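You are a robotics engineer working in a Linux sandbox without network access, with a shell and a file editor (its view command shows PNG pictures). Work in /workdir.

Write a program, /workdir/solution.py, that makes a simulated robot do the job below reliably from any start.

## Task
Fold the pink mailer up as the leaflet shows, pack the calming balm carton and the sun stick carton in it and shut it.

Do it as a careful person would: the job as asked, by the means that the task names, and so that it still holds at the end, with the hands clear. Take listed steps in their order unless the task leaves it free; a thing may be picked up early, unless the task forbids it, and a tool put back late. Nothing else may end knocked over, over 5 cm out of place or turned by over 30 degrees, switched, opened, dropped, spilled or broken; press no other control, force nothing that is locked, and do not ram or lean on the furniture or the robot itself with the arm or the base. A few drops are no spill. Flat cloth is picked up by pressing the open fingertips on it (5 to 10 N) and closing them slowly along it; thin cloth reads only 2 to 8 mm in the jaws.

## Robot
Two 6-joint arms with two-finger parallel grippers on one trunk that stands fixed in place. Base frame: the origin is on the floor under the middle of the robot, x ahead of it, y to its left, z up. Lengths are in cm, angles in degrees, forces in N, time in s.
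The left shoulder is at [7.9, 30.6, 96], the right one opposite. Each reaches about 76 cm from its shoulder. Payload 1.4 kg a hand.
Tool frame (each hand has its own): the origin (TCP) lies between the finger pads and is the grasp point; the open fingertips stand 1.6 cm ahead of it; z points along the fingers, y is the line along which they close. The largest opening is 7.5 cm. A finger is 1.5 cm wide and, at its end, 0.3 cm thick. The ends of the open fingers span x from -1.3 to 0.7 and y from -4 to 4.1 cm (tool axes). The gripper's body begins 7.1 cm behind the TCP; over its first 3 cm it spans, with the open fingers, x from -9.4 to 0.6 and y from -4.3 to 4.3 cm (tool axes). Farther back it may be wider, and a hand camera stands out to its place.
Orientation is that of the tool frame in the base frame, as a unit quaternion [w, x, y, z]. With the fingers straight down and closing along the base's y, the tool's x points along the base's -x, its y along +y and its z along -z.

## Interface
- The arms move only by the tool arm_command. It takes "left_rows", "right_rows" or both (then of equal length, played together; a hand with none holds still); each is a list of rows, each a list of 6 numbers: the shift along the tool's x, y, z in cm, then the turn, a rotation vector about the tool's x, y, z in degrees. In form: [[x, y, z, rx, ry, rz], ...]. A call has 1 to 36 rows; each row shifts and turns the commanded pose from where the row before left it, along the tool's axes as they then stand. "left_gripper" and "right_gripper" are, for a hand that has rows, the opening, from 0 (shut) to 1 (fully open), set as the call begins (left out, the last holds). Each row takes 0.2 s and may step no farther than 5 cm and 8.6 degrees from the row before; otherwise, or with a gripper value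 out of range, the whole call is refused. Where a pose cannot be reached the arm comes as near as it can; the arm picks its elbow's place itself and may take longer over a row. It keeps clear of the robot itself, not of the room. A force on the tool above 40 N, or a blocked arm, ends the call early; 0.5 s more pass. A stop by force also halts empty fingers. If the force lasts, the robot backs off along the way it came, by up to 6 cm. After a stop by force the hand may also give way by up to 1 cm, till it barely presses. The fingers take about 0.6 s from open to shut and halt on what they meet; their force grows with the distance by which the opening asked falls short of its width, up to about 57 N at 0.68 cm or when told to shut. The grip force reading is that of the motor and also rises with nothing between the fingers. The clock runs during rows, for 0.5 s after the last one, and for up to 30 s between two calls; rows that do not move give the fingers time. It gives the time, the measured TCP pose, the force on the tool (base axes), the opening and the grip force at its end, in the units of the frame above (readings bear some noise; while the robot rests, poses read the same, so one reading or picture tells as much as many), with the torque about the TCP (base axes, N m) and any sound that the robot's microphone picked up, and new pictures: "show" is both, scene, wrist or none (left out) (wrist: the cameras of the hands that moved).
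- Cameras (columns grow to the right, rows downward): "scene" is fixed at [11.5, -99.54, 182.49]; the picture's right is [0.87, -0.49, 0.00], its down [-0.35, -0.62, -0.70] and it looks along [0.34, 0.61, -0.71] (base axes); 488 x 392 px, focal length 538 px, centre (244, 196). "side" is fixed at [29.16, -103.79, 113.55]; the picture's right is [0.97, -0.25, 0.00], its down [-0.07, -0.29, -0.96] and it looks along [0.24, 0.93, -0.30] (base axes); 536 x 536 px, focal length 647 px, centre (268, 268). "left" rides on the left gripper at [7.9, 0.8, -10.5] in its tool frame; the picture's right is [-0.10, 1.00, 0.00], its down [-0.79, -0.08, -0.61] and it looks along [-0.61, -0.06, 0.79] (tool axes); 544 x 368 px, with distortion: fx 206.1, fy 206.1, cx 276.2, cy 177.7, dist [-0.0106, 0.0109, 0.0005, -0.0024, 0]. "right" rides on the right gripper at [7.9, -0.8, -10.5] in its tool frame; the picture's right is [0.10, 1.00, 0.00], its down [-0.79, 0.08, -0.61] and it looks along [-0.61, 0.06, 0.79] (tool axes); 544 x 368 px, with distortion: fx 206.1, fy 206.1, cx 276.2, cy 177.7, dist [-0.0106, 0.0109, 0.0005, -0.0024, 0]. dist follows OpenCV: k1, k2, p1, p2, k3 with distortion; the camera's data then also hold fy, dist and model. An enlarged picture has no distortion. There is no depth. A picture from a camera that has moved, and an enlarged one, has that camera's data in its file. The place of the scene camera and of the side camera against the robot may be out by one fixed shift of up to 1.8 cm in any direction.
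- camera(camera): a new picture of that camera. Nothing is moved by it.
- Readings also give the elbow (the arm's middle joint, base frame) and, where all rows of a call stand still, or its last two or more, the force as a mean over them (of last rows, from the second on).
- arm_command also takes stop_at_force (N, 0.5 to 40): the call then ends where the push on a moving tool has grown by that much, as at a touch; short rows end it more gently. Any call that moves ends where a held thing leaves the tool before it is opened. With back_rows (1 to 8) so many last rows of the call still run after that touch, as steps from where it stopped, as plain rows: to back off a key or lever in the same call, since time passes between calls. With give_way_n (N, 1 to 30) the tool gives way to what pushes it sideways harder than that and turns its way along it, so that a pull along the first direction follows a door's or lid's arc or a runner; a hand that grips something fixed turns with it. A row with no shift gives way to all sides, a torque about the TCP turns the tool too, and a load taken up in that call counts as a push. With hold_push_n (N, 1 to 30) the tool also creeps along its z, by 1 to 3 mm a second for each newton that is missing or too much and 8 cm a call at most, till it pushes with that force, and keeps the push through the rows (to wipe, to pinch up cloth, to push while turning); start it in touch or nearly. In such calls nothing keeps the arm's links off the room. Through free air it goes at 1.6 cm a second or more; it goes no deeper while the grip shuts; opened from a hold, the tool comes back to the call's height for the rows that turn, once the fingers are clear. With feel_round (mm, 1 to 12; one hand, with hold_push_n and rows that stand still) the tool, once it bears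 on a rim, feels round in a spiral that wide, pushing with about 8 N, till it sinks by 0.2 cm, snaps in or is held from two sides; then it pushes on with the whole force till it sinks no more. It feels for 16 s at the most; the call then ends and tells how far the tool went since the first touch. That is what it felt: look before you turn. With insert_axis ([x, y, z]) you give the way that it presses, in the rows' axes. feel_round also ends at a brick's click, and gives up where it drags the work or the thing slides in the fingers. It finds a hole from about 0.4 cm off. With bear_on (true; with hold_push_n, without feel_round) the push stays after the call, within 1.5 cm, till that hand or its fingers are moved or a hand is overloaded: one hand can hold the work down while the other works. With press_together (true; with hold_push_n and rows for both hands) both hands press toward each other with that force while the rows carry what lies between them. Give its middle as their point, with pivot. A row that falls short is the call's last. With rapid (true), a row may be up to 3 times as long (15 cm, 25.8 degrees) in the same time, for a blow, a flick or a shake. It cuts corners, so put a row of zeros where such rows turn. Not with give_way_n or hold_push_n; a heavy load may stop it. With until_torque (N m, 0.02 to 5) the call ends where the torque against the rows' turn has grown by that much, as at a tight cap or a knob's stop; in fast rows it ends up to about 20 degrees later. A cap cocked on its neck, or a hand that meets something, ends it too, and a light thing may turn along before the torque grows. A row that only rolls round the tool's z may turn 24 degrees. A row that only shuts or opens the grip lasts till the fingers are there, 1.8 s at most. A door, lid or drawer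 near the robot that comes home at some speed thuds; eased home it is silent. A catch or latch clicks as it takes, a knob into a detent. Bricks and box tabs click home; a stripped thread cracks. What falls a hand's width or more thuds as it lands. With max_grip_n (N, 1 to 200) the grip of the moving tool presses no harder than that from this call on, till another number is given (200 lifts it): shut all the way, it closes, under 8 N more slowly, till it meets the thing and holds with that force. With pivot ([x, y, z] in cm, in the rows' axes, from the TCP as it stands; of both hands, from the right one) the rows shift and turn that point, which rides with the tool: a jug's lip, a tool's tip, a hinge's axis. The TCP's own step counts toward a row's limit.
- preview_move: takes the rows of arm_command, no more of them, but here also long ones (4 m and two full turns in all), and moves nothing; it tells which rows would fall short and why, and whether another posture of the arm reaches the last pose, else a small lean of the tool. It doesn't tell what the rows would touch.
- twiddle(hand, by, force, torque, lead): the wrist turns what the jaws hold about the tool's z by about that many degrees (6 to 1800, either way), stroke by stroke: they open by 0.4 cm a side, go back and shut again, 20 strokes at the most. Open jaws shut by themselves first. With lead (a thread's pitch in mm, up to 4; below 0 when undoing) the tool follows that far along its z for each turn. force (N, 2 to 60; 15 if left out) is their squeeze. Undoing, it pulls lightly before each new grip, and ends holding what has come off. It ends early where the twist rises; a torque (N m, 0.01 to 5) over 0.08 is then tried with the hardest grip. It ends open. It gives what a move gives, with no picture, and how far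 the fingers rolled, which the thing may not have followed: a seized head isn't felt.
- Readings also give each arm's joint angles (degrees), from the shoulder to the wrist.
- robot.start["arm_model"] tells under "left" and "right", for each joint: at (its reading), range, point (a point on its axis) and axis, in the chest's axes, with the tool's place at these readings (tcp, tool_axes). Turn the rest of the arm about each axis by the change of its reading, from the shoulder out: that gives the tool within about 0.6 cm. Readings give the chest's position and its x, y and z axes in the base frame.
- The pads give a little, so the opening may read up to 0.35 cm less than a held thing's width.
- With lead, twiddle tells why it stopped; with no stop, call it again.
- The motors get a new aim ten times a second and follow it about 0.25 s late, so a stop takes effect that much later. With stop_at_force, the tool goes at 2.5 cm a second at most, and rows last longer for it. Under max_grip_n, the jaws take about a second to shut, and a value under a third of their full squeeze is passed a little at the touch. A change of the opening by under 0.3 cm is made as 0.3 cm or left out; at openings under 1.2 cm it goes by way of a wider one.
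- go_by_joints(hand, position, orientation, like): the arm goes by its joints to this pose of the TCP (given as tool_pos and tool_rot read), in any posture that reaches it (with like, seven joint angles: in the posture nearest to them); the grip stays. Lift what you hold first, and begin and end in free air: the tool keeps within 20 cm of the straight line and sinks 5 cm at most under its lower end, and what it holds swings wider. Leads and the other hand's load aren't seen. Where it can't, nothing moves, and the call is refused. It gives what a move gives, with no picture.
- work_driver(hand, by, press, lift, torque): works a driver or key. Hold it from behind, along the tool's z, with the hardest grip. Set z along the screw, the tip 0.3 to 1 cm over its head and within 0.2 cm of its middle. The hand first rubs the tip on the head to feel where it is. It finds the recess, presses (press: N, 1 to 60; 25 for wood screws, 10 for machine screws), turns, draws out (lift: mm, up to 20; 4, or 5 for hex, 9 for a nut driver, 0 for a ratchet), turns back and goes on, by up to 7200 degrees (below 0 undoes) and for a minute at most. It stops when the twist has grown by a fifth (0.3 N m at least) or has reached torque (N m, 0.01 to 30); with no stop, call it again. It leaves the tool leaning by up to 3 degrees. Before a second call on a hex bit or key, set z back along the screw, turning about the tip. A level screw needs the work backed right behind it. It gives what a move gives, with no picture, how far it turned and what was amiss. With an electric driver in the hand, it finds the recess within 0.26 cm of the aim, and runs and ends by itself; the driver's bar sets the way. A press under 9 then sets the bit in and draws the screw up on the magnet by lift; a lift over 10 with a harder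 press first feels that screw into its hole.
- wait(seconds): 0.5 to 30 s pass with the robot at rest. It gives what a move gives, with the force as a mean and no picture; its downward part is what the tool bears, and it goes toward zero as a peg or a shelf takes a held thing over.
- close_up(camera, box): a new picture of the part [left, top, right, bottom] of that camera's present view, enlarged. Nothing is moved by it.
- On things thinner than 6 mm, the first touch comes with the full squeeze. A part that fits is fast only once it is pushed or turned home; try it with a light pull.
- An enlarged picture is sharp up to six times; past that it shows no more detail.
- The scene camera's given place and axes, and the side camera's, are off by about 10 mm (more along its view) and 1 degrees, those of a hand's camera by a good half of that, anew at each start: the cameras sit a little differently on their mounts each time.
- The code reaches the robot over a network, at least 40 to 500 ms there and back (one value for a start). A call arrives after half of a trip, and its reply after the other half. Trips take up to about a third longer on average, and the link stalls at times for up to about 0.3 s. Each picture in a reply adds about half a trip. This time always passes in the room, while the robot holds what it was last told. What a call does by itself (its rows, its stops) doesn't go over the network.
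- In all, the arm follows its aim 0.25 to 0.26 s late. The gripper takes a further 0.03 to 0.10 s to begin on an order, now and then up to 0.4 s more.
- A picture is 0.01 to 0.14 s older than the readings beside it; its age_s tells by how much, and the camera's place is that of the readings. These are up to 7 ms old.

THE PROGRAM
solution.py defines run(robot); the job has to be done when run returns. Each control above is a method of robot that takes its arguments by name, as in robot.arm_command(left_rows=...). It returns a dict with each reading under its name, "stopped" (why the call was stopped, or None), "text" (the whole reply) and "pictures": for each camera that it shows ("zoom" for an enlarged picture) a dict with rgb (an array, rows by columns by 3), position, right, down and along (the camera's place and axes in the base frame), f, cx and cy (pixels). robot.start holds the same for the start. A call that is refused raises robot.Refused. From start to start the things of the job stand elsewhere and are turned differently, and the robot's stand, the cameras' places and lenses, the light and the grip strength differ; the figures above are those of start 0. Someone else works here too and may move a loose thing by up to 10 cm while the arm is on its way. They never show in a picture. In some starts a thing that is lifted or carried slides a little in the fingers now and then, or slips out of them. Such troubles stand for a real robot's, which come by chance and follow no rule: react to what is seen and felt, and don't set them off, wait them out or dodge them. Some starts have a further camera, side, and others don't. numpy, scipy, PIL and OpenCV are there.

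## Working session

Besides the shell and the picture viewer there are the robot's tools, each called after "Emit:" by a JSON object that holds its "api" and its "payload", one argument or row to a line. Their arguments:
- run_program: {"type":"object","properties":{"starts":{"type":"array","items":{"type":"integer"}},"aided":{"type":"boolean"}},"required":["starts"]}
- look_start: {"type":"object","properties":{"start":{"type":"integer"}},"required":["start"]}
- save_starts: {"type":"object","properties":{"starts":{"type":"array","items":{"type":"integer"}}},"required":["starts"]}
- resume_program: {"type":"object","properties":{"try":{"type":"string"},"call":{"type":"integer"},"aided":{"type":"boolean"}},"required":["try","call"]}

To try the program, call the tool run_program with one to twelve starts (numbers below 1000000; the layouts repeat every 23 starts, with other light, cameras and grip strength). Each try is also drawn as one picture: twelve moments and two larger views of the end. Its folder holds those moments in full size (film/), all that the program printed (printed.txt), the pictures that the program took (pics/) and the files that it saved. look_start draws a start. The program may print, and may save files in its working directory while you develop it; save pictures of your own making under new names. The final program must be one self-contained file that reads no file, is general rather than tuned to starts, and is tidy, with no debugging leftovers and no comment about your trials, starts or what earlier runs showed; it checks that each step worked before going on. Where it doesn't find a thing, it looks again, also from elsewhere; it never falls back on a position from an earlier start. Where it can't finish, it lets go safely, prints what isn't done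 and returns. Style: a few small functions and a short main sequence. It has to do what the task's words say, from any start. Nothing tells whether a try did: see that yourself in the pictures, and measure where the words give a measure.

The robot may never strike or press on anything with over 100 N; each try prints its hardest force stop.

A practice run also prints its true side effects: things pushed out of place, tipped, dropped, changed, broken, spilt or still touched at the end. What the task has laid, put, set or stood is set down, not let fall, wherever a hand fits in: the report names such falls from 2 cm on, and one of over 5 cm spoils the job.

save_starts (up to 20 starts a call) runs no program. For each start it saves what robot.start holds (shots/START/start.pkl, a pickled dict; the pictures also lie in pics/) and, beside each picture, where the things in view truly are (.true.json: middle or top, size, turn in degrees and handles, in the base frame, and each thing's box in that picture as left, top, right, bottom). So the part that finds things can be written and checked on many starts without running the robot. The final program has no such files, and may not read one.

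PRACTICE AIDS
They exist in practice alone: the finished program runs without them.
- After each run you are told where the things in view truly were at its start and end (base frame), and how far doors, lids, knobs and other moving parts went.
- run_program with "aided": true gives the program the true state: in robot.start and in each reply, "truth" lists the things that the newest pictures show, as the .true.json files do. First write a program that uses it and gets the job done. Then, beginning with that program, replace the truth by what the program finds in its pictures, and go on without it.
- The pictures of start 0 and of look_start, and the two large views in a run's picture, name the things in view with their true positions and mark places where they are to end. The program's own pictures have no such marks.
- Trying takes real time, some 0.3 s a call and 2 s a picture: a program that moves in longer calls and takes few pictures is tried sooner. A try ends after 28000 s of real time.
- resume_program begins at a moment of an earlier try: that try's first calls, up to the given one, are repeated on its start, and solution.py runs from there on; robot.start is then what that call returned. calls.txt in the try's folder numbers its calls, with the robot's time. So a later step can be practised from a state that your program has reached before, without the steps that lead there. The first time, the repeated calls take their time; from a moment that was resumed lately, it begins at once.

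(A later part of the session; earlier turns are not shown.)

```bash
cd /workdir && wc -l dev/{doc,head,vis,arm,steps}.py && cat dev/head.py && cat dev/vis.py
```

```text
    7 dev/doc.py
   56 dev/head.py
  299 dev/vis.py
  251 dev/arm.py
  779 dev/steps.py
 1392 total
import contextlib
import itertools
import re

import cv2
import numpy as np
from numpy.linalg import norm
from scipy.optimize import least_squares
from scipy.spatial.transform import Rotation

A = np.array
TABLE = 74.
UP = A([0, 0, 1.])


def sin(a):
    return np.sin(np.radians(a))


def cos(a):
    return np.cos(np.radians(a))


def rv(vector):
    """Rotation matrix of a rotation vector in degrees."""
    return Rotation.from_rotvec(np.radians(vector)).as_matrix()


def vr(matrix):
    return np.degrees(Rotation.from_matrix(matrix).as_rotvec())


def Rz(a):
    return rv([0, 0, a])


def heading(axes):
    return np.degrees(np.arctan2(axes[1, 0], axes[0, 0]))


def angle_about(axis, a, b):
    return np.degrees(np.arctan2(np.cross(a, b) @ axis, a @ b))


def wrap(a, period=360):
    return (a + period / 2) % period - period / 2


def ramp(value, low, high):
    return np.clip((value - low) / (high - low), 0, 1)


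class Trouble(Exception):
    """A step that did not work."""


# ---------------------------------------------------------------- the blank
# Mailer frame: origin on the table under the base's middle, x to its right, y toward the lid.
HALF = 0.15                                             # half the board's thickness


def both_halves(half):
    return half + [(-x, y) for x, y in half[::-1]]


def blank_panels():
    """name: (parent, a point on the crease, direction away from it, outline as it lies flat)"""
    panels = {
        'base': (None, (0, 0), (0, 1), both_halves([(8.83, -5.65), (8.83, 5.65)])),
        'front': ('base', (0, -5.65), (0, -1), both_halves(
            [(8.48, -5.65), (8.48, -11.85), (1.05, -11.85), (.85, -11.25), (.35, -10.85)])),
        'back': ('base', (0, 5.65), (0, 1), both_halves([(8.48, 5.65), (8.48, 11.95)])),
        'lid': ('back', (0, 11.95), (0, 1), both_halves([(7.72, 11.95), (7.72, 22.91)])),
        'tuck': ('lid', (0, 22.91), (0, 1), both_halves(
            [(7.2, 22.91), (7.2, 26.25), (6.9, 27.4), (6.05, 28.25), (4.9, 28.55)]))}
    ear = [(8.48, 6), (13.35, 6), (13.7, 6.35), (13.7, 10.2), (11.15, 11.6), (8.48, 11.75)]
    tab = [(21.85, 1.8), (22.15, 1.95), (22.15, 4.05), (21.85, 4.2), (21.85, 5.13), (15.82, 5.42)]
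    for side, s in (('right ', 1), ('left ', -1)):
        for name, parent, x, outline in (
                ('wing', 'lid', 7.72, [(7.72, 12.25), (9.2, 12.65), (10.2, 13.3), (11.3, 14.4),
                                       (13.05, 16.9), (13.05, 20.4), (7.72, 22.25)]),
                ('back ear', 'back', 8.48, ear),
                ('front ear', 'front', 8.48, [(x, -y) for x, y in ear]),
                ('outer', 'base', 8.83, [(8.83, -5.83), (15.13, -5.83), (15.13, 5.83), (8.83, 5.83)]),
                ('top', side + 'outer', 15.13, [(15.13, -5.42), (15.82, -5.42), (15.82, 5.42), (15.13, 5.42)]),
                ('inner', side + 'top', 15.82, tab + [(x, -y) for x, y in tab[::-1]])):
            panels[side + name] = (parent, (s * x, 0), (s, 0), [(s * u, v) for u, v in outline])
    return panels


PANELS = blank_panels()
NAMES = list(PANELS)
SLOTS = [[(s * 7.92, e * 1.8), (s * 8.4, e * 1.8), (s * 8.4, e * 4.17), (s * 7.92, e * 4.17)]
         for s in (1, -1) for e in (1, -1)]


def panel_at(xy, chart=[]):
    """Index of the panel at these points of the flat blank, -1 beside it."""
    if not chart:
        chart.append(np.full((1200, 1200), -1, np.int16))
        for i, outline in [*enumerate(p[3] for p in PANELS.values()), *((-1, s) for s in SLOTS)]:
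            cv2.fillPoly(chart[0], [np.int32(np.round((A(outline) + 30) * 20))], i)
    cell = np.clip(np.round((xy + 30) * 20), 0, 1199).astype(int)
    return chart[0][cell[..., 1], cell[..., 0]]


def rim_points():
    """Points along all outlines: place, outward direction, panel, panel beyond it (or -1)."""
    found = []
    for i, outline in [*enumerate(p[3] for p in PANELS.values()), *((0, s) for s in SLOTS)]:
        for a, b in zip(A(outline), np.roll(outline, -1, 0)):
            length = norm(b - a)
            out = A([b[1] - a[1], a[0] - b[0]]) / length
            for t in (np.arange(round(length / .5)) + .5) / max(round(length / .5), 1):
                p = a + t * (b - a)
                out = out if panel_at(p - .1 * out) == i else -out
                found.append([*p, *out, i, panel_at(p + .1 * out)])
    found = A(found)
    return found[:, :2], found[:, 2:4], found[:, 4].astype(int), found[:, 5].astype(int)


def face_points():
    """Points spread over all panels, a little off the rim, and their panels."""
    grid = np.mgrid[-21:21.1:1.4, -11.2:28:1.4].reshape(2, -1).T
    inside = np.min([panel_at(grid + d) for d in ((0, 0), (.4, .4), (.4, -.4), (-.4, .4), (-.4, -.4))], 0) >= 0
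    return grid[inside], panel_at(grid[inside])


RIM, RIM_OUT, RIM_OF, RIM_NEXT = rim_points()
FACE, FACE_OF = face_points()


def carries(a, b):
    return b is not None and (a == b or carries(a, PANELS[b][0]))


CARRIES = {a: A([carries(a, b) for b in NAMES]) for a in NAMES}


class Mailer:
    """Pose of the base and angle of each crease."""

    def __init__(self, origin, axes, angles=()):
        self.origin, self.axes = A(origin, float), A(axes)
        self.angles = {**dict.fromkeys(NAMES, 0.), **dict(angles)}

    def bent(self, angles=()):
        return Mailer(self.origin, self.axes, {**self.angles, **dict(angles)})

    def frames(self):
        """Per panel: the rotation and shift that take its flat mid-plane into the room."""
        turn, shift = [self.axes], [self.origin + HALF * self.axes[:, 2]]
        for name in NAMES[1:]:
            parent, at, (u, v), _ = PANELS[name]
            k, at, c, s = NAMES.index(parent), A([*at, 0]), cos(self.angles[name]), sin(self.angles[name])
            bend = A([[v * v + c * u * u, 0, -s * u], [0, u * u + c * v * v, -s * v], [s * u, s * v, c]])
            turn.append(turn[k] @ bend)
            shift.append(shift[k] + turn[k] @ (at - bend @ at))
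        return A(turn), A(shift)

    def faces(self):
        turn, shift = self.frames()
        return np.einsum('nij,nj->ni', turn[FACE_OF][:, :, :2], FACE) + shift[FACE_OF]


# ---------------------------------------------------------------- pictures
class View:
    """A picture without distortion, with its camera and its colour classes."""

    def __init__(self, picture):
        rgb, self.f, self.c = picture['rgb'], picture['f'], A([picture['cx'], picture['cy']])
        self.eye = A(picture['position'], float)
        self.axes = A([picture['right'], picture['down'], picture['along']])
        if picture.get('dist') is not None:
            lens = A([[self.f, 0, self.c[0]], [0, picture['fy'], self.c[1]], [0, 0, 1]])
            ideal = A([[self.f, 0, self.c[0]], [0, self.f, self.c[1]], [0, 0, 1]])
            rgb = cv2.undistort(rgb, lens, A(picture['dist']), None, ideal)
        self.rgb = cv2.GaussianBlur(rgb.astype(np.float32), (0, 0), .7)
        r, g, b = np.log(self.rgb + 8).transpose(2, 0, 1)
        self.red, self.blue, self.bright = r - g, b - g, self.rgb.max(2)
        lit = (self.bright > 55) & ((self.bright > .4 * np.percentile(self.bright, 90)) | (self.red > .25))
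        self.known = cv2.dilate(np.uint8(lit), np.ones((5, 5)))               # all but the black hands
        self.known = cv2.erode(self.known, np.ones((9, 9)), borderValue=0).astype(np.float32)
        pink = ramp(self.red, .12, .22) * ramp(self.blue, -.3, -.08) * ramp(self.bright, 45, 70)
        washed_out = ramp(self.red, .02, .06) * ramp(self.blue, 0, .025) * ramp(self.rgb[..., 0], 240, 250)
        self.pink = np.maximum(pink, washed_out)
        self.vote = np.float32(lit) * (2 * self.pink - 1)
        self.colour = np.dstack([.6 * r, 1.5 * self.red, 1.5 * self.blue])

    def project(self, points):
        q = (points - self.eye) @ self.axes.T
        return self.c + self.f * q[..., :2] / np.maximum(q[..., 2:], .5)

    def on_level(self, px, z):
        ray = np.append((px - self.c) / self.f, 1) @ self.axes
        return self.eye + ray * (z - self.eye[2]) / min(ray[2], -1e-3)

    def sample(self, layer, px):
        px = px.astype(np.float32)
        return cv2.remap(layer, px[..., 0], px[..., 1], cv2.INTER_LINEAR)


def visible_rim(view, mailer):
    """The mailer's edges that the camera can see: points, pixels, outward pixel directions, panels,
    and whether they stand out against the room."""
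    turn, shift = mailer.frames()
    eye = np.einsum('kij,ki->kj', turn, view.eye - shift)
    face = np.sign(eye[:, 2])
    pts = np.einsum('nij,nj->ni', turn[RIM_OF][:, :, :2], RIM) + shift[RIM_OF]
    out = np.einsum('nij,nj->ni', turn[RIM_OF][:, :, :2], RIM_OUT)
    up = turn[RIM_OF][:, :, 2] * face[RIM_OF, None]
    along, ray, cut = np.cross(up, out), pts - view.eye, RIM_NEXT < 0
    across = np.cross(ray, along)
    across *= np.sign((across * out).sum(1, keepdims=True)) / norm(across, axis=1, keepdims=True)
    pts = pts + HALF * np.where(cut[:, None], up, across)
    keep = cut | ((face[RIM_OF] != face[RIM_NEXT]) & (face[RIM_OF] < 0))
    keep &= (np.abs((up * ray).sum(1)) > .12 * norm(ray, axis=1)) & (ray @ view.axes[2] > 2)
    pts, along, across, of, nxt = pts[keep], along[keep], across[keep], RIM_OF[keep], RIM_NEXT[keep]
    local = np.einsum('kij,nki->nkj', turn, pts[:, None] - shift)
    t = (eye[:, 2] - HALF * face) / (eye[:, 2] - local[..., 2] + 1e-9)
    hit = panel_at(eye[:, :2] + np.clip(t, 0, 4)[..., None] * (local[..., :2] - eye[:, :2]))
    own = (of[:, None] == np.arange(len(NAMES))) | (nxt[:, None] == np.arange(len(NAMES)))
    in_line = (t > 0) & (hit == np.arange(len(NAMES))) & ~own
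    px = view.project(pts)
    normal = (view.project(pts + .1 * along) - px) @ A([[0, 1], [-1, 0]])
    normal *= np.sign((normal * (view.project(pts + .1 * across) - px)).sum(1, keepdims=True))
    normal /= norm(normal, axis=1, keepdims=True) + 1e-9
    keep = ~(in_line & (t < .99)).any(1) & (view.sample(view.known, px[None])[0] > .9)
    return pts[keep], px[keep], normal[keep], of[keep], ~in_line.any(1)[keep]


def edge_strength(view, px, normal, reach):
    """How much each offset along the normals looks like the end of a pink face."""
    line = px[:, None] + np.arange(-reach - 2, reach + 3)[:, None] * normal[:, None]
    colour, pink, known = (view.sample(v, line) for v in (view.colour, view.pink, view.known))
    step = norm(colour[:, 3:-1] - colour[:, 1:-3], axis=2) + .5 * (pink[:, 1:-3] - pink[:, 3:-1])
    return np.clip(step, 0, None) * pink[:, :-4] * known[:, 2:-2]


def fit(view, guess, free=(), reaches=(14, 9, 6, 4, 2, 2), doubt=(1.5, 4.)):
    """Draws the model onto the picture's edges; gives it and the share of its rim that was found."""
    m, moved = guess.bent(), np.zeros(6 + len(free))
    prior = 1 / A([doubt[0]] * 3 + [np.radians(doubt[1])] * 3 + [np.radians(12)] * len(free)) ** 2
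    for reach in np.repeat(reaches, 2):
        pts, px, normal, of, clear = visible_rim(view, m)
        if len(pts) < 20:
            return guess, 0.
        offsets = np.arange(-reach - 1, reach + 2)
        strength = edge_strength(view, px, normal, reach + 1)
        best = 1 + (strength * np.exp(-.5 * (offsets / reach) ** 2))[:, 1:-1].argmax(1)
        lo, top, hi = (strength[np.arange(len(pts)), best + k] for k in (-1, 0, 1))
        miss = offsets[best] + np.clip(.5 * (hi - lo) / np.maximum(2 * top - lo - hi, 1e-3), -.5, .5)
        q = (pts - view.eye) @ view.axes.T
        grad = np.c_[normal, -(normal * q[:, :2]).sum(1) / q[:, 2]] * (view.f / q[:, 2:]) @ view.axes
        columns = [grad, np.cross(pts - m.origin, grad)]
        turn, shift = m.frames()
        for name in free:
            k, (_, at, (u, v), _) = NAMES.index(name), PANELS[name]
            lever = np.cross(pts - shift[k] - turn[k] @ [*at, 0], grad)
            columns.append((lever @ (turn[k] @ [v, -u, 0]) * CARRIES[name][of])[:, None])
        J, step = np.hstack(columns), np.zeros(len(moved))
        for _ in range(4):
            w = np.clip(top / .5, 0, 1) ** 2 / (1 + ((miss - J @ step) / (.3 + reach / 4)) ** 2) ** 2 / 4
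            step = np.linalg.solve(J.T * w @ J + np.diag(prior), J.T * w @ miss - prior * moved)
        moved += step
        m = Mailer(m.origin + step[:3], rv(np.degrees(step[3:6])) @ m.axes, m.angles)
        for name, d in zip(free, np.degrees(step[6:])):
            m.angles[name] += d
    if m.axes[2, 2] < cos(13) or abs(m.origin[2] - TABLE) > 4:
        return guess, 0.
    return m, np.average((top > .15) & (np.abs(miss) < 1.3), weights=clear + .1)


def locate(view, guess, free=()):
    """The best of several fits, begun at the guess and a little to each side of it."""
    guesses = [Mailer(guess.origin + 1.3 * way, guess.axes, guess.angles) for way in (0, *view.axes[:2], *-view.axes[:2])]
    return max((fit(view, m, free, doubt=(1., 2.)) for m in guesses), key=lambda found: agreement(view, found[0]))


def search(view, mailer, spread, turns):
    """The mailer shifted and turned on the table to where it covers the most pink."""
    shifts = np.mgrid[-spread:spread + 1:2, -spread:spread + 1:2, :1].reshape(3, -1).T
    shape = mailer.faces() - mailer.origin
    votes = A([view.sample(view.vote, view.project(mailer.origin + shifts[:, None] + shape @ Rz(a).T)).sum(1)
               for a in turns])
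    fits = [fit(view, Mailer(mailer.origin + shifts[votes[i].argmax()], Rz(turns[i]) @ mailer.axes, mailer.angles),
                reaches=(20, 14, 9, 6, 4, 2, 2)) for i in np.argsort(-votes.max(1))[:4]]
    return max(fits, key=lambda found: agreement(view, found[0]))


def agreement(view, mailer):
    """How well the model's edges and its silhouette match the picture; edges that coincide count once."""
    _, px, normal, *_ = visible_rim(view, mailer)
    edges = np.minimum(edge_strength(view, px, normal, 1).max(1), .5) - .15 if len(px) else 0
    _, spot, shared = np.unique(np.int32(px / 4) @ [1, 1000], return_inverse=True, return_counts=True)
    silhouette = np.zeros(view.vote.shape, np.uint8)
    for (*_, outline), turn, shift in zip(PANELS.values(), *mailer.frames()):
        cv2.fillPoly(silhouette, [np.int32(np.round(view.project(A(outline) @ turn[:, :2].T + shift)))], 1)
    return np.sum(edges / shared[spot]) + view.vote[silhouette > 0].sum() / 100


CARTONS = {'calming balm': A([4.2, 9., 1.9]), 'sun stick': A([3.6, 7.5, 1.9])}


def carton_pixels(view, name):
    """The clearest patch of this carton's colour: teal for the balm, orange for the sun stick."""
    mask = clear = view.red < -.35
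    if name == 'sun stick':
        wood = (view.blue < -.3) & (view.red > .1) & (view.bright > 60)
        red, blue = (np.median(v[wood]) if wood.any() else 0 for v in (view.red, view.blue))
        mask, clear = (view.red > red + .2) & (view.blue < -.25), view.blue < blue - .15
    mask = cv2.morphologyEx(np.uint8(mask & (view.bright > 40)), cv2.MORPH_OPEN, np.ones((2, 2)), anchor=(0, 0))
    count, patches = cv2.connectedComponents(cv2.dilate(mask, np.ones((5, 5))))
    sizes = np.bincount(patches[(mask > 0) & clear], minlength=count)
    return np.argwhere((patches == sizes.argmax()) & (mask > 0))[:, ::-1] if sizes.max() > 25 else None


def find_carton(view, name, floor=TABLE):
    """A carton's pose on a level floor, and by how much its outline misses the picture's."""
    pixels = carton_pixels(view, name)
    if pixels is None:
        return None, np.inf
    corners = (np.mgrid[:2, :2, :2].reshape(3, -1).T - [.5, .5, 0]) * CARTONS[name]
    ways = A([cos(np.arange(0, 360, 15)), sin(np.arange(0, 360, 15))])
    middle, extent = view.on_level(pixels.mean(0), floor + 1.3), (pixels @ ways).max(0)

    def miss(v):
        outline = (view.project([*v[:2], floor] + corners @ Rz(v[2]).T) @ ways).max(0)
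        return (outline - extent) * norm(middle - view.eye) / view.f
    best = min((least_squares(miss, [*middle[:2], a], loss='soft_l1', f_scale=.2) for a in (0, 60, 120)),
               key=lambda result: result.cost)
    return Mailer([*best.x[:2], floor], Rz(best.x[2])), norm(best.fun) / 5


def fingertips(view, tips):
    """Pixels of the tips of the open fingers, which stand dark against the table."""
    found = []
    for u, v in view.project(tips):
        cols, rows = np.meshgrid(np.arange(u - 40, u + 40, .25), np.arange(v - 40, v + 50, .25))
        patch = view.sample(view.bright, np.dstack([cols, rows]))
        dark, light = np.percentile(patch, [5, 70])
        _, blobs = cv2.connectedComponents(np.uint8(patch < .6 * dark + .4 * light))
        finger = blobs == np.bincount(blobs[-1], minlength=2)[1:].argmax() + 1
        if not finger.any() or finger[0].any():
            raise Trouble('the fingertips are not to be seen')
        top = np.flatnonzero(finger.any(1))[0]
        found.append([cols[top:top + 16][finger[top:top + 16]].mean(), rows[top, 0]])
    return A(found)


def eye_from_tips(view, tips, pixels):
    """Where the camera must be to see these points at these pixels."""
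    rays = np.c_[(pixels - view.c) / view.f, np.ones(len(tips))] @ view.axes
    across = [np.eye(3) - np.outer(r, r) / (r @ r) for r in rays]
    return np.linalg.solve(sum(across), sum(a @ t for a, t in zip(across, tips)))
```

```bash
cd /workdir && cat dev/arm.py
```

```text
# ---------------------------------------------------------------- the hands
TIP = A([.05, 0, 1.85])                                 # end of the shut fingers, tool axes
CAMERA = A([10.3, 0, -11.4])                            # outer edge of the hand's camera, tool axes
CROSSBAR = (.6, 0, -7.1)                                # edge of the gripper's body, tool axes
OPEN = 7.5
DOWN = A([[0, -1, 0], [-1, 0, 0], [0, 0, -1.]])         # fingers down, camera toward the robot
STIFFNESS = (75, 75, 75, 10, 10, 10)                    # N m / rad, from the shoulder to the wrist
ROOM = Mailer([0, 0, TABLE], Rz(-90))                   # x to the robot's right, y ahead


class Cell:
    """The robot, its last readings and what is known of the mailer."""

    def __init__(self, robot):
        self.robot, self.reading, self.mailer, self.clicks = robot, robot.start, None, 0
        self.hands = self.left, self.right = Hand(self, 'left'), Hand(self, 'right')

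    def frame(self):
        """The mailer's axes, turned by quarters till y points away from the robot."""
        quarters = round(wrap(-90 - heading(self.mailer.axes)) / 90)
        return Mailer(self.mailer.origin, self.mailer.axes @ Rz(90 * quarters))

    def bend(self, angles):
        self.mailer = self.mailer.bent(angles)

    def move(self, ways, grip=None, step=3., turn=7., misses=25, **options):
        """Takes hands through equally long lists of poses; poses just out of reach are passed by."""
        ways = fill_in(ways, step, turn)
        if grip is not None:
            options.update({hand.name + '_gripper': grip / OPEN for hand in ways})
        while any(ways.values()):
            filled = fill_in(ways, step, turn)
            rows = {hand.name + '_rows': hand.rows(way[:36]) for hand, way in filled.items()}
            self.reading = self.robot.arm_command(**rows, **options)
            self.clicks += ''.join(re.findall('heard.*', self.reading['text'])).count('click')
            stopped = self.reading['stopped'] or ''
            short = (re.search(r'out of reach.*?row (\d+)', self.reading['text'])
                     or re.search(r'row (\d+).*held thing left', stopped))
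            done = int(short[1]) if short else 36
            if short or stopped:
                for hand in self.hands if stopped else ways:
                    loaded = not stopped and norm(hand.force()) > 12          # it then stands well off its aim
                    hand.aim = filled[hand][done - 1] if loaded else hand.read()
                misses -= 1
                if not short or not misses:
                    raise Trouble(stopped or 'a pose is out of reach')
            ways = {hand: way[max(done - len(filled[hand]) + len(way), 1):] for hand, way in ways.items()}


def fill_in(ways, step, turn):
    """The same ways in steps no longer than these, the hands keeping time with each other."""
    filled, last = {hand: [] for hand in ways}, [hand.aim for hand in ways]
    for goals in zip(*ways.values()):
        legs = [(q - p, vr(R.T @ S)) for (p, R), (q, S) in zip(last, goals)]
        count = int(max(max(norm(shift) / step, norm(twist) / turn) for shift, twist in legs)) + 1
        for hand, (p, R), (shift, twist) in zip(ways, last, legs):
            filled[hand] += [(p + t * shift, R @ rv(t * twist)) for t in np.arange(1, count + 1) / count]
        last = goals
    return filled


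class Hand:
    """Places are given for the right hand; the left hand mirrors them."""

    def __init__(self, cell, name):
        self.cell, self.name, self.side = cell, name, 1 if name == 'right' else -1
        self.aim = self.read()
        self.mount, self.offsets, self.lift = np.zeros(3), np.zeros(5), 0.     # errors of camera and readings
        self.tilts = []                                                        # equations for the offsets

    @property
    def other(self):
        return self.cell.left if self.side > 0 else self.cell.right

    def read(self):
        w, *xyz = self.cell.reading[self.name + '_tool_rot']
        return A(self.cell.reading[self.name + '_tool_pos'], float), Rotation.from_quat([*xyz, w]).as_matrix()

    def width(self):
        return self.cell.reading[self.name + '_grip_width']

    def squeeze(self):
        return self.cell.reading[self.name + '_finger_force']

    def force(self):
        return A(self.cell.reading[self.name + '_ft_force'])

    def true(self):
        """The tool's pose, corrected by what the camera has shown."""
        p, R = self.read()
        S = rv(self.offsets @ self.offset_axes(p, R)) @ R
        return p + R @ TIP + self.lift * UP - S @ TIP, S

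    def offset_axes(self, p, R):
        """What the readings may be turned about: the tool's axes, the arm's pitch and the wrist's bend."""
        _, (_, across), _, _, (_, bend_axis), _ = self.joints(p, R)
        return A([*R.T, across, bend_axis])

    def where(self, point=TIP):
        (p, R), frame = self.true(), self.cell.frame()
        return (p + R @ (A(point) * [1, self.side, 1]) - frame.origin) @ frame.axes * [self.side, 1, 1]

    def joints(self, p, R):
        """A point on each joint's axis and its direction, with the tool at this pose."""
        hub = A([6, -30 * self.side, 96.])
        wrist = p - R @ [4.4, 0, 16.6]
        out = (wrist - hub) * [1, 1, 0] / norm((wrist - hub)[:2])
        across = np.cross(UP, out)
        link = R[:, 2] - across * (across @ R[:, 2])
        link /= norm(link)
        shoulder, forearm_end = hub + 2 * out, wrist - 7.4 * link
        span = forearm_end - shoulder
        bend = np.arccos(np.clip((span @ span + 26.4 ** 2 - 25.2 ** 2) / (2 * 26.4 * norm(span)), -1, 1))
        elbow = shoulder + 26.4 * rv(-np.degrees(bend) * across) @ span / norm(span)
        return [(hub, UP), (shoulder, across), (elbow, across), (forearm_end, across),
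                (wrist, np.cross(across, link)), (wrist, R[:, 2])]

    def slack(self, p, R):
        """How far a pose lies within the arm's reach, its joints' ranges and the room before the robot."""
        _, (shoulder, across), (elbow, _), (forearm_end, _), (wrist, bend_axis), _ = self.joints(p, R)
        flex = angle_about(across, forearm_end - elbow, wrist - forearm_end) - 13.76
        roll, camera = angle_about(R[:, 2], bend_axis, R[:, 0]), p + R @ CAMERA
        return min(51.6 - norm(forearm_end - shoulder), (88 - abs(flex)) / 4, (118 - abs(roll)) / 4,
                   max(camera[0] - 22, camera[2] - 92))

    def pose(self, x, y, z, lean=0, pitch=0, spin=0, point=TIP, push=(0, 0, 0), frame=None):
        """The aim that puts a point of the fingers at this place, pushing there with this force.
        The hand leans to its own side by lean and toward the robot by pitch."""
        frame = frame or self.cell.frame()
        axes, point = frame.axes * [self.side, 1, 1], A(point) * [1, self.side, 1]
        R = axes @ rv([pitch, 0, 0]) @ rv([0, lean, 0]) @ Rz(spin) @ DOWN * [1, self.side, 1]
        tip = frame.origin + axes @ [x, y, z] - self.lift * UP + R @ (TIP - point)
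        R = rv(-self.offsets @ self.offset_axes(tip - R @ TIP, R)) @ R
        shift, twist = np.zeros(3), np.zeros(3)
        for (on, axis), k in zip(self.joints(tip - R @ TIP, R), STIFFNESS):
            give = axis @ np.cross(tip + R @ (point - TIP) - on, axes @ push) / 100 / k
            shift, twist = shift + give * np.cross(axis, tip - on), twist + give * axis
        R = rv(np.degrees(twist)) @ R
        return tip + shift - R @ TIP, R

    def above(self, height):
        p, R = self.read()
        return p + height * UP, R

    def rows(self, way):
        starts, self.aim = [self.aim, *way], way[-1]
        return [[float(v) for v in (*R.T @ (q - p), *vr(R.T @ S))] for (p, R), (q, S) in zip(starts, way)]

    def move(self, *way, **options):
        self.cell.move({self: way}, **options)

    def settle(self):
        """Commands the aim outright where the hand is off it, as it is after a move that was cut short."""
        (p, R), (q, S) = self.aim, self.read()
        if norm(q - p) > .6 or norm(vr(R.T @ S)) > 1.3:
            print('   astray', self.name, q - p, vr(R.T @ S))  #D
            self.cell.reading = self.cell.robot.go_by_joints(
                hand=self.name, position=p.tolist(), like=self.cell.reading[self.name + '_joint angles'],
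                orientation=np.roll(Rotation.from_matrix(R).as_quat(), 1).tolist())

    def press(self, pose, force, push=0):
        """Pushes down till this force is felt; pose gives the aim for a push."""
        felt = self.force()[2] if push else 0
        for _ in range(8):
            push += np.clip((force - felt) / 1.8, -6, 6)
            self.move(pose((0, 0, -push)), step=.7, misses=3)
            felt = self.force()[2]
            if abs(felt - force) < 3:
                break
        if VERB[0] or abs(felt - force) > 3: print('   press', round(push), round(felt))  #D
        return push

    def trace(self, way, limit, tries=2):
        """Goes through places (arguments of pose, and a grip), making up for what the soft arm lags.
        Ends where the push grows beyond the limit, and tells how many places it has passed."""
        lead = np.zeros(3)
        for passed, (at, facing, point, push, grip) in enumerate(way):
            for _ in range(tries):
                self.move(self.pose(*(at + lead), *facing, point, push), step=1.5, grip=grip)
                if norm(self.force()) > limit:
                    return passed
                lag = at - self.where(point) + .08 * A(push)
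                lead += .7 * lag
                lead *= 3.5 / max(norm(lead), 3.5)
                if norm(lag) < .5:
                    break
            traced(self, passed, way, lead)  #D
        return len(way)

    def view(self):
        """A picture from the hand's camera, with the camera where it truly is."""
        view = View(self.cell.robot.camera(camera=self.name)['pictures'][self.name])
        (p, R), (q, S) = self.read(), self.true()
        view.eye = q + S @ R.T @ (view.eye + self.mount @ view.axes - p)
        view.axes = view.axes @ R @ S.T
        return view

    def find_mount(self, views):
        """The camera's true place on the hand follows from the open fingertips, which alone are dark in all views."""
        view, (p, R), half = views[-1], self.true(), self.width() / 2 + .15
        view.bright = np.max([other.bright for other in views], 0)
        tips = p + A([[.65, -half, 1.6], [.65, half, 1.6]]) @ R.T
        self.mount = self.mount + view.axes @ (eye_from_tips(view, tips, fingertips(view, tips)) - view.eye)

    def adopt(self, seen):
        """Takes the mailer as seen; any tilt or height of it is an error of this hand's readings."""
        (p, R), (q, S) = self.read(), self.true()
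        self.tilts.append(np.vstack([np.cross(UP, self.offset_axes(p, R)), np.degrees(R @ S.T @ seen.axes[:, 2])]).T[:2])
        equations = np.vstack([*self.tilts, *self.tilts[-1:] * 4, np.eye(5, 6) / 3])
        self.offsets = least_squares(lambda offsets: equations @ [*offsets, -1], self.offsets, loss='soft_l1').x
        tip, turn = q + S @ TIP, self.true()[1] @ S.T
        level = rv(np.degrees(np.cross(turn @ seen.axes[:, 2], UP))) @ turn
        origin = tip + level @ (seen.origin - tip)
        self.lift += TABLE - origin[2]
        self.cell.mailer = Mailer([*origin[:2], TABLE], Rz(heading(level @ seen.axes)), seen.angles)

    def look(self, *free, view=None):
        """Sees where the mailer lies now, and how these creases stand."""
        view = view or self.view()
        seen, found = locate(view, self.cell.mailer, free)
        if found < .6:
            elsewhere = search(view, self.cell.mailer, 12, np.arange(-24, 25, 8))
            seen, found = elsewhere if elsewhere[1] > max(found + .1, .6) else (seen, found)
        looked(self, view, seen, found)  #D
        if found < .4:
            raise Trouble('the mailer is not to be seen')
        self.adopt(seen)

    def gauge(self, ranges):
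        """The angles of creases, each of which may be anywhere in its range."""
        view = self.view()
        for _ in range(2):
            seen = locate(view, self.cell.mailer)[0]
            for name, (low, high) in ranges.items():
                seen = max((seen.bent({name: a}) for a in np.arange(low, high + 1, 3.)),
                           key=lambda mailer: agreement(view, mailer))
            self.cell.bend(seen.angles)
        self.look(*ranges, view=view)
        gauged(self, ranges)  #D
        return self.cell.mailer.angles

    def choose(self, *shapes):
        """Which of these sets of angles the mailer has."""
        view = self.view()
        scores = [agreement(view, locate(view, self.cell.mailer.bent(shape))[0]) for shape in shapes]
        print('   choose', A(scores))  #D
        self.cell.bend(shapes[np.argmax(scores)])
        self.look(view=view)
        return shapes[np.argmax(scores)]
```

```bash
cd /workdir && sed -n 1,400p dev/steps.py
```

```text
# ---------------------------------------------------------------- finding things
STATIONS = ((27, 31), (40, 36), (15, 34))               # places to look from, in the room


def go_home(hands, station=STATIONS[0]):
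    hands[0].cell.move({hand: [hand.above(3 * (hand.read()[0][2] < TABLE + 17)), hand.pose(*station, 19, frame=ROOM)]
                        for hand in hands}, grip=OPEN)
    for hand in hands:
        hand.settle()


def calibrate(cell):
    views = []
    for station in STATIONS[::-1]:
        go_home(cell.hands, station)
        views.append([hand.view() for hand in cell.hands])
    for hand, own in zip(cell.hands, zip(*views)):
        hand.find_mount(own)
        print('   mount', hand.mount)  #D


def find_mailer(cell):
    """Looks for the mailer near where it last was, and then all over the table."""
    areas = [(Mailer([45, 0, TABLE], np.eye(3), cell.mailer.angles if cell.mailer else ()), 22, np.arange(0, 360, 8))]
    if cell.mailer:
        areas.insert(0, (cell.mailer, 12, np.arange(-32, 33, 8)))
    for area, station in itertools.product(areas, STATIONS):
        go_home(cell.hands, station)
        (seen, found), hand = max(((search(hand.view(), *area), hand) for hand in cell.hands),
                                  key=lambda pair: pair[0][1])
        if found > .6:
            hand.adopt(seen)
            return hand.other.look()
    raise Trouble('the mailer is not to be seen')


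def spot_carton(hand, name):
    """Roughly where a carton lies."""
    cell = hand.cell
    for station in STATIONS:
        go_home(cell.hands, station)
        for look in (hand.view, hand.other.view, lambda: View(cell.robot.camera(camera='scene')['pictures']['scene'])):
            carton, miss = find_carton(look(), name)
            if miss < 2 and 15 < carton.origin[0] < 85 and abs(carton.origin[1]) < 65:
                return carton
    raise Trouble(f'the {name} carton is not to be seen')


# ---------------------------------------------------------------- handling the cartons
GRASP = .7                                              # height of the fingertips when they hold a carton


def best_grasp(hand, carton, pitches, leans):
    """Frame, lean and pitch of the least slanted grasp across the carton that the arm reaches well."""
    def cost(grasp):
        frame, lean, pitch = grasp
        slack = min(hand.slack(*hand.pose(0, 0, z, lean, pitch, frame=frame)) for z in (GRASP, 7))
        turn = norm(vr(hand.aim[1].T @ frame.axes @ DOWN))
        return abs(pitch - pitches[0]) / 40 + abs(lean) / 8 + 3 * max(2 - slack, 0) + turn / 200
    frames = [Mailer(carton.origin, carton.axes @ Rz(a)) for a in (0, 180)]
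    return min(itertools.product(frames, leans, pitches), key=cost)


def pick_up(hand, name, pitches, leans=(0,)):
    """Takes a carton by its long sides, looking again till it has lain still; gives the pitch of the hand."""
    carton = spot_carton(hand, name)
    for height in (11, 6, 6, 6, 6):
        frame, lean, pitch = best_grasp(hand, carton, pitches, leans)
        over = hand.pose(0, -height * sin(pitch), height, lean, pitch, frame=frame)
        if norm(vr(hand.aim[1].T @ over[1])) > 130:     # the shorter way round may pass the wrist's end stop
            go_home([hand])
        hand.move(over)
        view = hand.view()
        last, (carton, miss) = carton, find_carton(view, name)
        saw_carton(hand, name, view, carton, miss, lean, pitch)  #D
        if miss > 2:
            raise Trouble(f'the {name} carton is not where it was')
        turned = abs(wrap(heading(carton.axes) - heading(last.axes), 180))
        if height < 7 and miss < .4 and norm(carton.origin - last.origin) < 1.5 and turned < 8:
            break
    frame = Mailer(carton.origin, frame.axes @ Rz(wrap(heading(carton.axes) - heading(frame.axes), 180)))
    at = [hand.pose(0, -.4 * sin(pitch), z, lean, pitch, frame=frame) for z in (3.5, GRASP)]
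    hand.move(*at, step=1.5, stop_at_force=14)
    hand.move(at[1], grip=0, max_grip_n=18)
    hand.move(at[0], step=1.5)
    check_held(hand, name)
    return pitch


def check_held(hand, name):
    if abs(hand.width() - CARTONS[name][0]) > .6:
        raise Trouble(f'the {name} carton is not in the hand')


def park(hand, name):
    """Lays a carton aside, lengthwise to the robot, so that the blank has room."""
    pitch = pick_up(hand, name, (0, 10, 20, 30, 40, -10, -20, -30), (0, 8, -8, 16, -16))

    def at(ahead, z):
        return hand.pose(47, ahead, z, 0, pitch, frame=ROOM)
    ahead = max((44, 46, 42, 39, 36), key=lambda ahead: min(3, *(hand.slack(*at(ahead, z)) for z in (0, 8))))
    hand.move(at(ahead, 3), step=2)
    hand.move(at(ahead, GRASP + .1), step=1)
    check_held(hand, name)
    hand.move(hand.aim, hand.aim, grip=OPEN, max_grip_n=200)
    hand.move(hand.above(3))
    go_home([hand])


# ---------------------------------------------------------------- placing the blank
def stroke(cell, shift, turn):
    """Shifts and turns the flat blank with a fingertip of each hand on it."""
    middle = cell.mailer.origin + cell.mailer.axes @ [0, 3, 0]
    more = 1.08 + 3 / np.hypot(norm(shift), 10.5 * np.radians(turn))     # the soft arms lag by 3 cm

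    def at(hand, pitch, t, z, press=0):
        frame = Mailer(middle + t * more * shift, Rz(-90 + (t - .5) * more * turn))
        return hand.pose(10.5, 0, z, 22, pitch, push=(0, 0, -press), frame=frame)
    pitches = {hand: max((0, 8, -8, 16, -16, 24, 32, 40), key=lambda pitch: min(
        2, *(hand.slack(*at(hand, pitch, t, z)) for t in (0, 1) for z in (0, 8)))) for hand in cell.hands}

    def go(*places, **options):
        cell.move({hand: [at(hand, pitch, *place) for place in places] for hand, pitch in pitches.items()}, **options)
    go((0, 8), grip=0)
    for hand in cell.hands:
        hand.look()
    if norm(cell.mailer.origin + cell.mailer.axes @ [0, 3, 0] - middle) > 2.5:
        return
    go((0, 1), (0, .4, 7), *[(t, .4, 7) for t in (.25, .5, .75, 1)], (1, .8), (1, 8), step=1.5, turn=4)
    cell.mailer = Mailer(middle + shift + Rz(turn) @ (cell.mailer.origin - middle), Rz(turn) @ cell.mailer.axes)
    cell.right.look()


def lay_sideways(cell):
    """Brings the blank before the robot with the lid to one side, clear of the leaflet while it turns."""
    for strokes in range(9):
        mailer = cell.mailer
        middle, turn = mailer.origin + mailer.axes @ [0, 3, 0], wrap(-heading(mailer.axes), 180)
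        shift = A([40, 0, TABLE]) - Rz(turn) @ mailer.axes @ [0, 2, 0] - middle
        if max(norm(shift) / 1.5, abs(turn) / 3) < 1 + strokes / 12:
            return
        stroke(cell, shift * 11 / max(norm(shift), 11), np.clip(turn, -33, 33) * (middle[0] < 48))
    raise Trouble('the blank does not come along')


# ---------------------------------------------------------------- front and back wall
# The blank lies sideways here, so each hand has one of the two walls on its own side.
def front_and_lid_hands(cell):
    return cell.hands if cell.mailer.axes[1, 1] < 0 else cell.hands[::-1]


def pin(hand, x, y, lean, force):
    """Presses the blank onto the table with shut fingers."""
    z = .3 + .3 * sin(lean)
    hand.move(hand.pose(x, y, z + 7, lean), grip=0)
    hand.look()
    hand.move(hand.pose(x, y, z + 2, lean), hand.pose(x, y, z + .2, lean), step=1.5)
    hand.press(lambda push: hand.pose(x, y, z, lean, push=push), force)


def peel(hand, name, crease, edge, y):
    """Raises a flat flap a little: the pad of one open finger presses on its edge and draws it up."""
    finger = (.05, -3.75, 1.85)

    def at(x, z, push=(0, 0, 0)):
        return hand.pose(x, y, z, 9, point=finger, push=push)
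    for push in (12, 12, 13, 13, 14, 14):
        if hand.cell.mailer.angles[name] > 14:
            return
        hand.move(at(edge + 1, 7), at(edge + .8, 3), grip=OPEN)
        hand.look()
        hand.move(at(edge + .8, .5), at(edge + .8, -.1, (0, 0, -3)), at(edge, -.1, (-2, 0, -3)),
                  at(edge, -.1, (-push - 1, 0, -2)), step=.6)
        lead = 1.5
        for a in range(0, 51, 10):
            z = (edge - crease) * sin(a)
            hand.move(at(crease + (edge - crease) * cos(a), z + lead, (-push * cos(a), 0, -push * sin(a))), step=1)
            x, _, height = hand.where(finger)
            if VERB[0] > 2: peek(hand, 'peel%d' % a, finger, 'lead %.1f' % lead)  #D
            if np.hypot(x - crease, height) < edge - crease - 1.6:
                break
            lead = np.clip(lead + .7 * (z - height), 0, 5)
        hand.move(at(edge, z + 1.5), step=2)
        hand.cell.bend({name: a / 2})
        see_flap(hand, name, edge)
    raise Trouble(f'the {name} flap does not come up')


def see_flap(hand, name, edge):
    """The angle of a flap, seen slantwise from outside."""
    hand.move(hand.pose(edge + 6, -1, 10, 30), grip=0)
    return hand.gauge({name: (0, 105)})[name]


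def slide_under(hand, edge, y):
    hand.move(hand.pose(edge + 2, y, 1.5, 55), grip=0)
    hand.move(hand.pose(edge + 1, y, .5, 55), hand.pose(edge - 1.2, y, .6, 55, push=(-1.5, 0, 0)), step=1.2)


def behind(angle, radius, gap):
    """The place just behind a flap that stands at this angle, from its crease."""
    return A([radius * cos(angle) + gap * sin(angle), 0, HALF + radius * sin(angle) - gap * cos(angle)])


def overbend(hand, angles, radius, limit, seconds):
    """Lays a wall over, far past upright, for it springs back by half."""
    def place(angle):
        push = np.interp(angle, (20, 90, 135, 150), (1, 3.5, 5, 12))
        return ([5.65, -2.5, 0] + behind(angle, radius, .3), (np.interp(angle, (90, 150), (55, 38)), 8, 0),
                TIP, (-push * sin(angle), 0, push * cos(angle)), 0)
    passed = hand.trace([place(angle) for angle in angles], limit, tries=3)
    hand.cell.robot.wait(seconds=seconds)
    peek(hand, 'over', TIP, passed)  #D
    back = [place(angle) for angle in range(angles[max(passed - 1, 0)], 55, -10)]
    hand.move(*[hand.pose(*at, *facing) for at, facing, *_ in back], hand.pose(17, -2.5, 5, 55, 8), step=1.2)


def crease_front(cell):
    hand, helper = front_and_lid_hands(cell)
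    pin(helper, 2.5, -2.5, 38, 28)
    peel(hand, 'front', 5.65, 11.85, -2.7)
    slide_under(hand, 11.85, -2.5)
    overbend(hand, (20, 40, 60, 80, 100, 118, 133), 4.7, 14, 1)
    cell.bend({'front': 72})
    angle = see_flap(hand, 'front', 11.85)
    cell.move({helper: [helper.above(1), helper.pose(8, -2, 12, 30)], hand: [hand.aim, hand.pose(17, -1, 13, 45)]})
    if angle < 55:
        raise Trouble('the front wall does not stay up')


def raise_tuck(cell):
    """Bends the tuck flap up, so that a finger gets under it and the lid."""
    helper, hand = front_and_lid_hands(cell)
    cell.move({hand: [hand.pose(31, -1, 10, 9)], helper: [helper.pose(-8, -1, 13, 42)]})
    pin(helper, -16.3, -1, 42, 28)
    peel(hand, 'tuck', 22.91, 28.55, -1)
    helper.move(helper.above(1), helper.pose(-14, -1, 12, 42), helper.pose(1, 1.5, 13, 22))


def crease_back(cell):
    """Lifts the lid on a widening arc, which keeps it straight, and then reaches under the back wall itself."""
    helper, hand = front_and_lid_hands(cell)
    pin(helper, 1.8, 1.5, 22, 22)
    slide_under(hand, 28.55, -1)
    way = (24, 1.4), (19, 2.2), (19, 6), (18, 9.5), (15, 13), (11.5, 15), (15, 9), (14, 2), (10.7, 2)
    hand.move(*[hand.pose(x, -2.5, z, 55, 8) for x, z in way], step=1.5)
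    overbend(hand, (45, 68, 84, 100, 112, 123, 133, 143, 150, 156, 160), 5.45, 31, 12)
    cell.move({helper: [helper.above(1), helper.pose(2.5, 1, 10, 22), helper.pose(16, -7, 16, 15)],
               hand: [hand.aim, hand.pose(24, -4, 6, 50), hand.pose(30, -8, 16, 15)]}, step=2)
    cell.bend({'back': 85, 'lid': -25, 'left back ear': -30, 'right back ear': -30})
    angles = helper.gauge({'back': (0, 105), 'lid': (-50, 20), 'tuck': (-10, 50),
                           'left back ear': (-60, 10), 'right back ear': (-60, 10)})
    if angles['back'] < 86:
        raise Trouble('the back wall does not stay up')


# ---------------------------------------------------------------- holding the box by its front wall
BENCH = A([41., 0, TABLE])                              # where the box stands, its front to the robot
BESIDE = (19, -5, 12, 30, 12)                           # where a hand has a good view of its side
OVER_SIDE = (12, -6, 18, 0, 28)                         # and of its side wall's inner face
TCP = (0, 0, 0)


def on_front_wall(hand, mailer, x, lean, up=0, out=0, press=0):
    return hand.pose(x, -5.65 - out, 4.3 + up, lean, 0, 90, TCP, (0, 0, -press), mailer)


def check_card(hand):
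    if not .1 < hand.width() < .7:
        print('   width', hand.width())  #D
        raise Trouble('the card is not in the hand')


def grip_wall(hand, way):
    hand.move(*way, step=1.5, grip=OPEN)
    hand.move(*[way[-1]] * 3, grip=0, max_grip_n=200)
    check_card(hand)


def bring_to_bench(hand, x, lean):
    """Grips the front wall and sets the box on its place, facing the robot."""
    cell = hand.cell
    start = cell.mailer
    out = min(3 / np.tan(np.radians(start.angles['front'])), 2.5)
    grip_wall(hand, [on_front_wall(hand, start, x, lean, up, out) for up in (8, 5, 0)])
    hand.move(on_front_wall(hand, start, x, lean), step=1.5)
    turn = wrap(-90 - heading(start.axes))
    way = [Mailer(start.origin + t * (BENCH - start.origin), Rz(t * turn) @ start.axes, start.angles)
           for t in np.linspace(0, 1, 7)]
    cell.mailer = way[-1]
    hand.move(*[on_front_wall(hand, mailer, x, lean, 1.2) for mailer in way],
              on_front_wall(hand, cell.mailer, x, lean), step=1.5, turn=4)
    check_card(hand)


def let_go(hand):
    """Opens the hand and draws it back along its fingers."""
    p, R = hand.read()
    hand.move((p, R), grip=5)
    hand.move((p - 8 * R[:, 2], R), step=2)
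    go_home([hand])


def face_robot(cell):
    hand = front_and_lid_hands(cell)[1]
    go_home([hand.other], STATIONS[1])
    hand.move(hand.pose(22, -8, 26, 10, 20), hand.pose(0, -9, 25, 0, 25),
              on_front_wall(hand, cell.mailer, 0, 30, 9, 1))
    hand.look('front')
    bring_to_bench(hand, 0, 30)
    let_go(hand)
    hand.look('front', 'back', 'lid')


def hold(hand):
    """Holds the box down by its front wall, from the hand's own side."""
    hand.move(hand.pose(*BESIDE), grip=0)
    hand.gauge({'front': (57, 93), 'lid': (-45, 30)})
    hand.move(hand.pose(14, -6, 14, 36, 5, 75), grip=OPEN)
    bring_to_bench(hand, 3, 47)
    hand.move(on_front_wall(hand, hand.cell.mailer, 3, 47, press=8), step=1)
    hand.cell.bend({'front': 90})
    peek(hand, 'held', TCP)  #D


def right_back_wall(hand):
    """Leaves the front wall to pull the back wall upright by its ear, and takes the front wall again."""
    def on_ear(x, y, z, pitch=0):
        return hand.pose(x, y, z, 42, pitch, -90, TCP)
    mailer = hand.cell.mailer
    way = [on_front_wall(hand, mailer, 5, 49, 0, .5), on_front_wall(hand, mailer, 10, 47, 6, .5),
           hand.pose(19, -3, 14, 40, 5, 45), hand.pose(21, 2, 13, 40, 5, -45), on_ear(17, 8.2, 10)]
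    hand.move(hand.above(0), grip=OPEN)
    grip_wall(hand, [*way[1:], on_ear(11.8, 8.2, 4.3), on_ear(11.6, 6.5, 4.3)])
    hand.move(on_ear(11.6, 5.4, 4, 5), step=.5, turn=2)
    hand.move(hand.above(0), grip=OPEN)
    grip_wall(hand, way[::-1])
    hand.move(on_front_wall(hand, mailer, 5, 49, press=8), step=.5, turn=2)
    hand.cell.bend({'back': 90, hand.name + ' back ear': -12})


# ---------------------------------------------------------------- ears and side walls
SPRUNG = (52, 40, 68)                                   # how a rolled side wall stands while it is not locked


def outside(name, x, y, angles):
    """The place just outside a panel at this point of the flat blank, and the way into the panel."""
    turn, shift = (part[NAMES.index(name)] for part in Mailer([0, 0, 0], np.eye(3), angles).frames())
    return turn @ [x, y, -.6] + shift, turn[:, 2]


def see_side(hand):
    ranges = {'back': (45, 100), 'lid': (-50, 20),
              hand.name + ' back ear': (-60, 110), hand.name + ' front ear': (-30, 110)}
    if hand.cell.mailer.angles[hand.name + ' outer']:
        ranges = {hand.name + ' outer': (0, 50), hand.name + ' top': (0, 70), **ranges}
    hand.move(hand.pose(*BESIDE), grip=0)
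    return hand.gauge(ranges)


def fold_ear(hand, wall):
    """Swings an ear in and on, nearly against its wall, for it springs back by half."""
    end, angles = 1 if wall == 'back' else -1, hand.cell.mailer.angles

    def at(angle, radius=3.6, push=2., up=0):
        place, into = outside(f'right {wall} ear', 8.48 + radius, 8.4 * end, {**angles, f'right {wall} ear': angle})
        facing = (50, np.interp(angle, (0, 60), (0, 10)), -30) if wall == 'front' else [
            np.interp(angle, (0, 60, 110, 160), k) for k in ((50, 45, 45, 36), (0, 45, 45, 40), (0, -50, -50, -58))]
        return hand.pose(*place[:2], max(place[2], 2.2) + up, *facing, push=push * into)
    start = np.clip(angles[f'{hand.name} {wall} ear'] - 25, -60, 0)
    hand.move(at(start + 15, 7.5, 0, 4), at(start, 6.3 if end > 0 else 4.8, 0), step=2)
    hand.move(*[at(angle) for angle in np.arange(start + 25, 91, 15)], step=1.5)
    peek(hand, 'e90')  #D
    hand.move(*[at(angle) for angle in range(105, 166, 12)], step=1.5)
    peek(hand, 'e160')  #D
    hand.move(*[at(angle, push=0) for angle in range(150, 59, -15)], at(60, 7, 0, 7), step=2)
    hand.cell.bend({f'{hand.name} {wall} ear': 85})


def fold_ears(hand):
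    """An ear that is left standing out would jam the side flap."""
    for enough in (80, 80, 80, 80, 76, 72, 68):
        angles = see_side(hand)
        wall = next((wall for wall in ('back', 'front') if angles[f'{hand.name} {wall} ear'] < enough), None)
        if not wall:
            return
        fold_ear(hand, wall)
    raise Trouble('the ears do not stay in')


def raise_side(hand):
    """Gets a finger under the side flap while the other hand lifts the box, and sets the flap upright."""
    holder, outer = hand.other, hand.name + ' outer'
    if hand.cell.mailer.angles[hand.name + ' inner'] > 30:
        return hand.move(*[hand.pose(x, -3.8, z, 55, 28, point=(.05, -3.7, 1.85))
                           for x, z in ((24, 6), (18, 2), (12, 3))], step=1.5, grip=7.4)
    hand.move(hand.pose(25, -3.8, 8, 55, 18), hand.pose(24, -3.8, 2, 55, 18), grip=0)
    down = holder.aim
```

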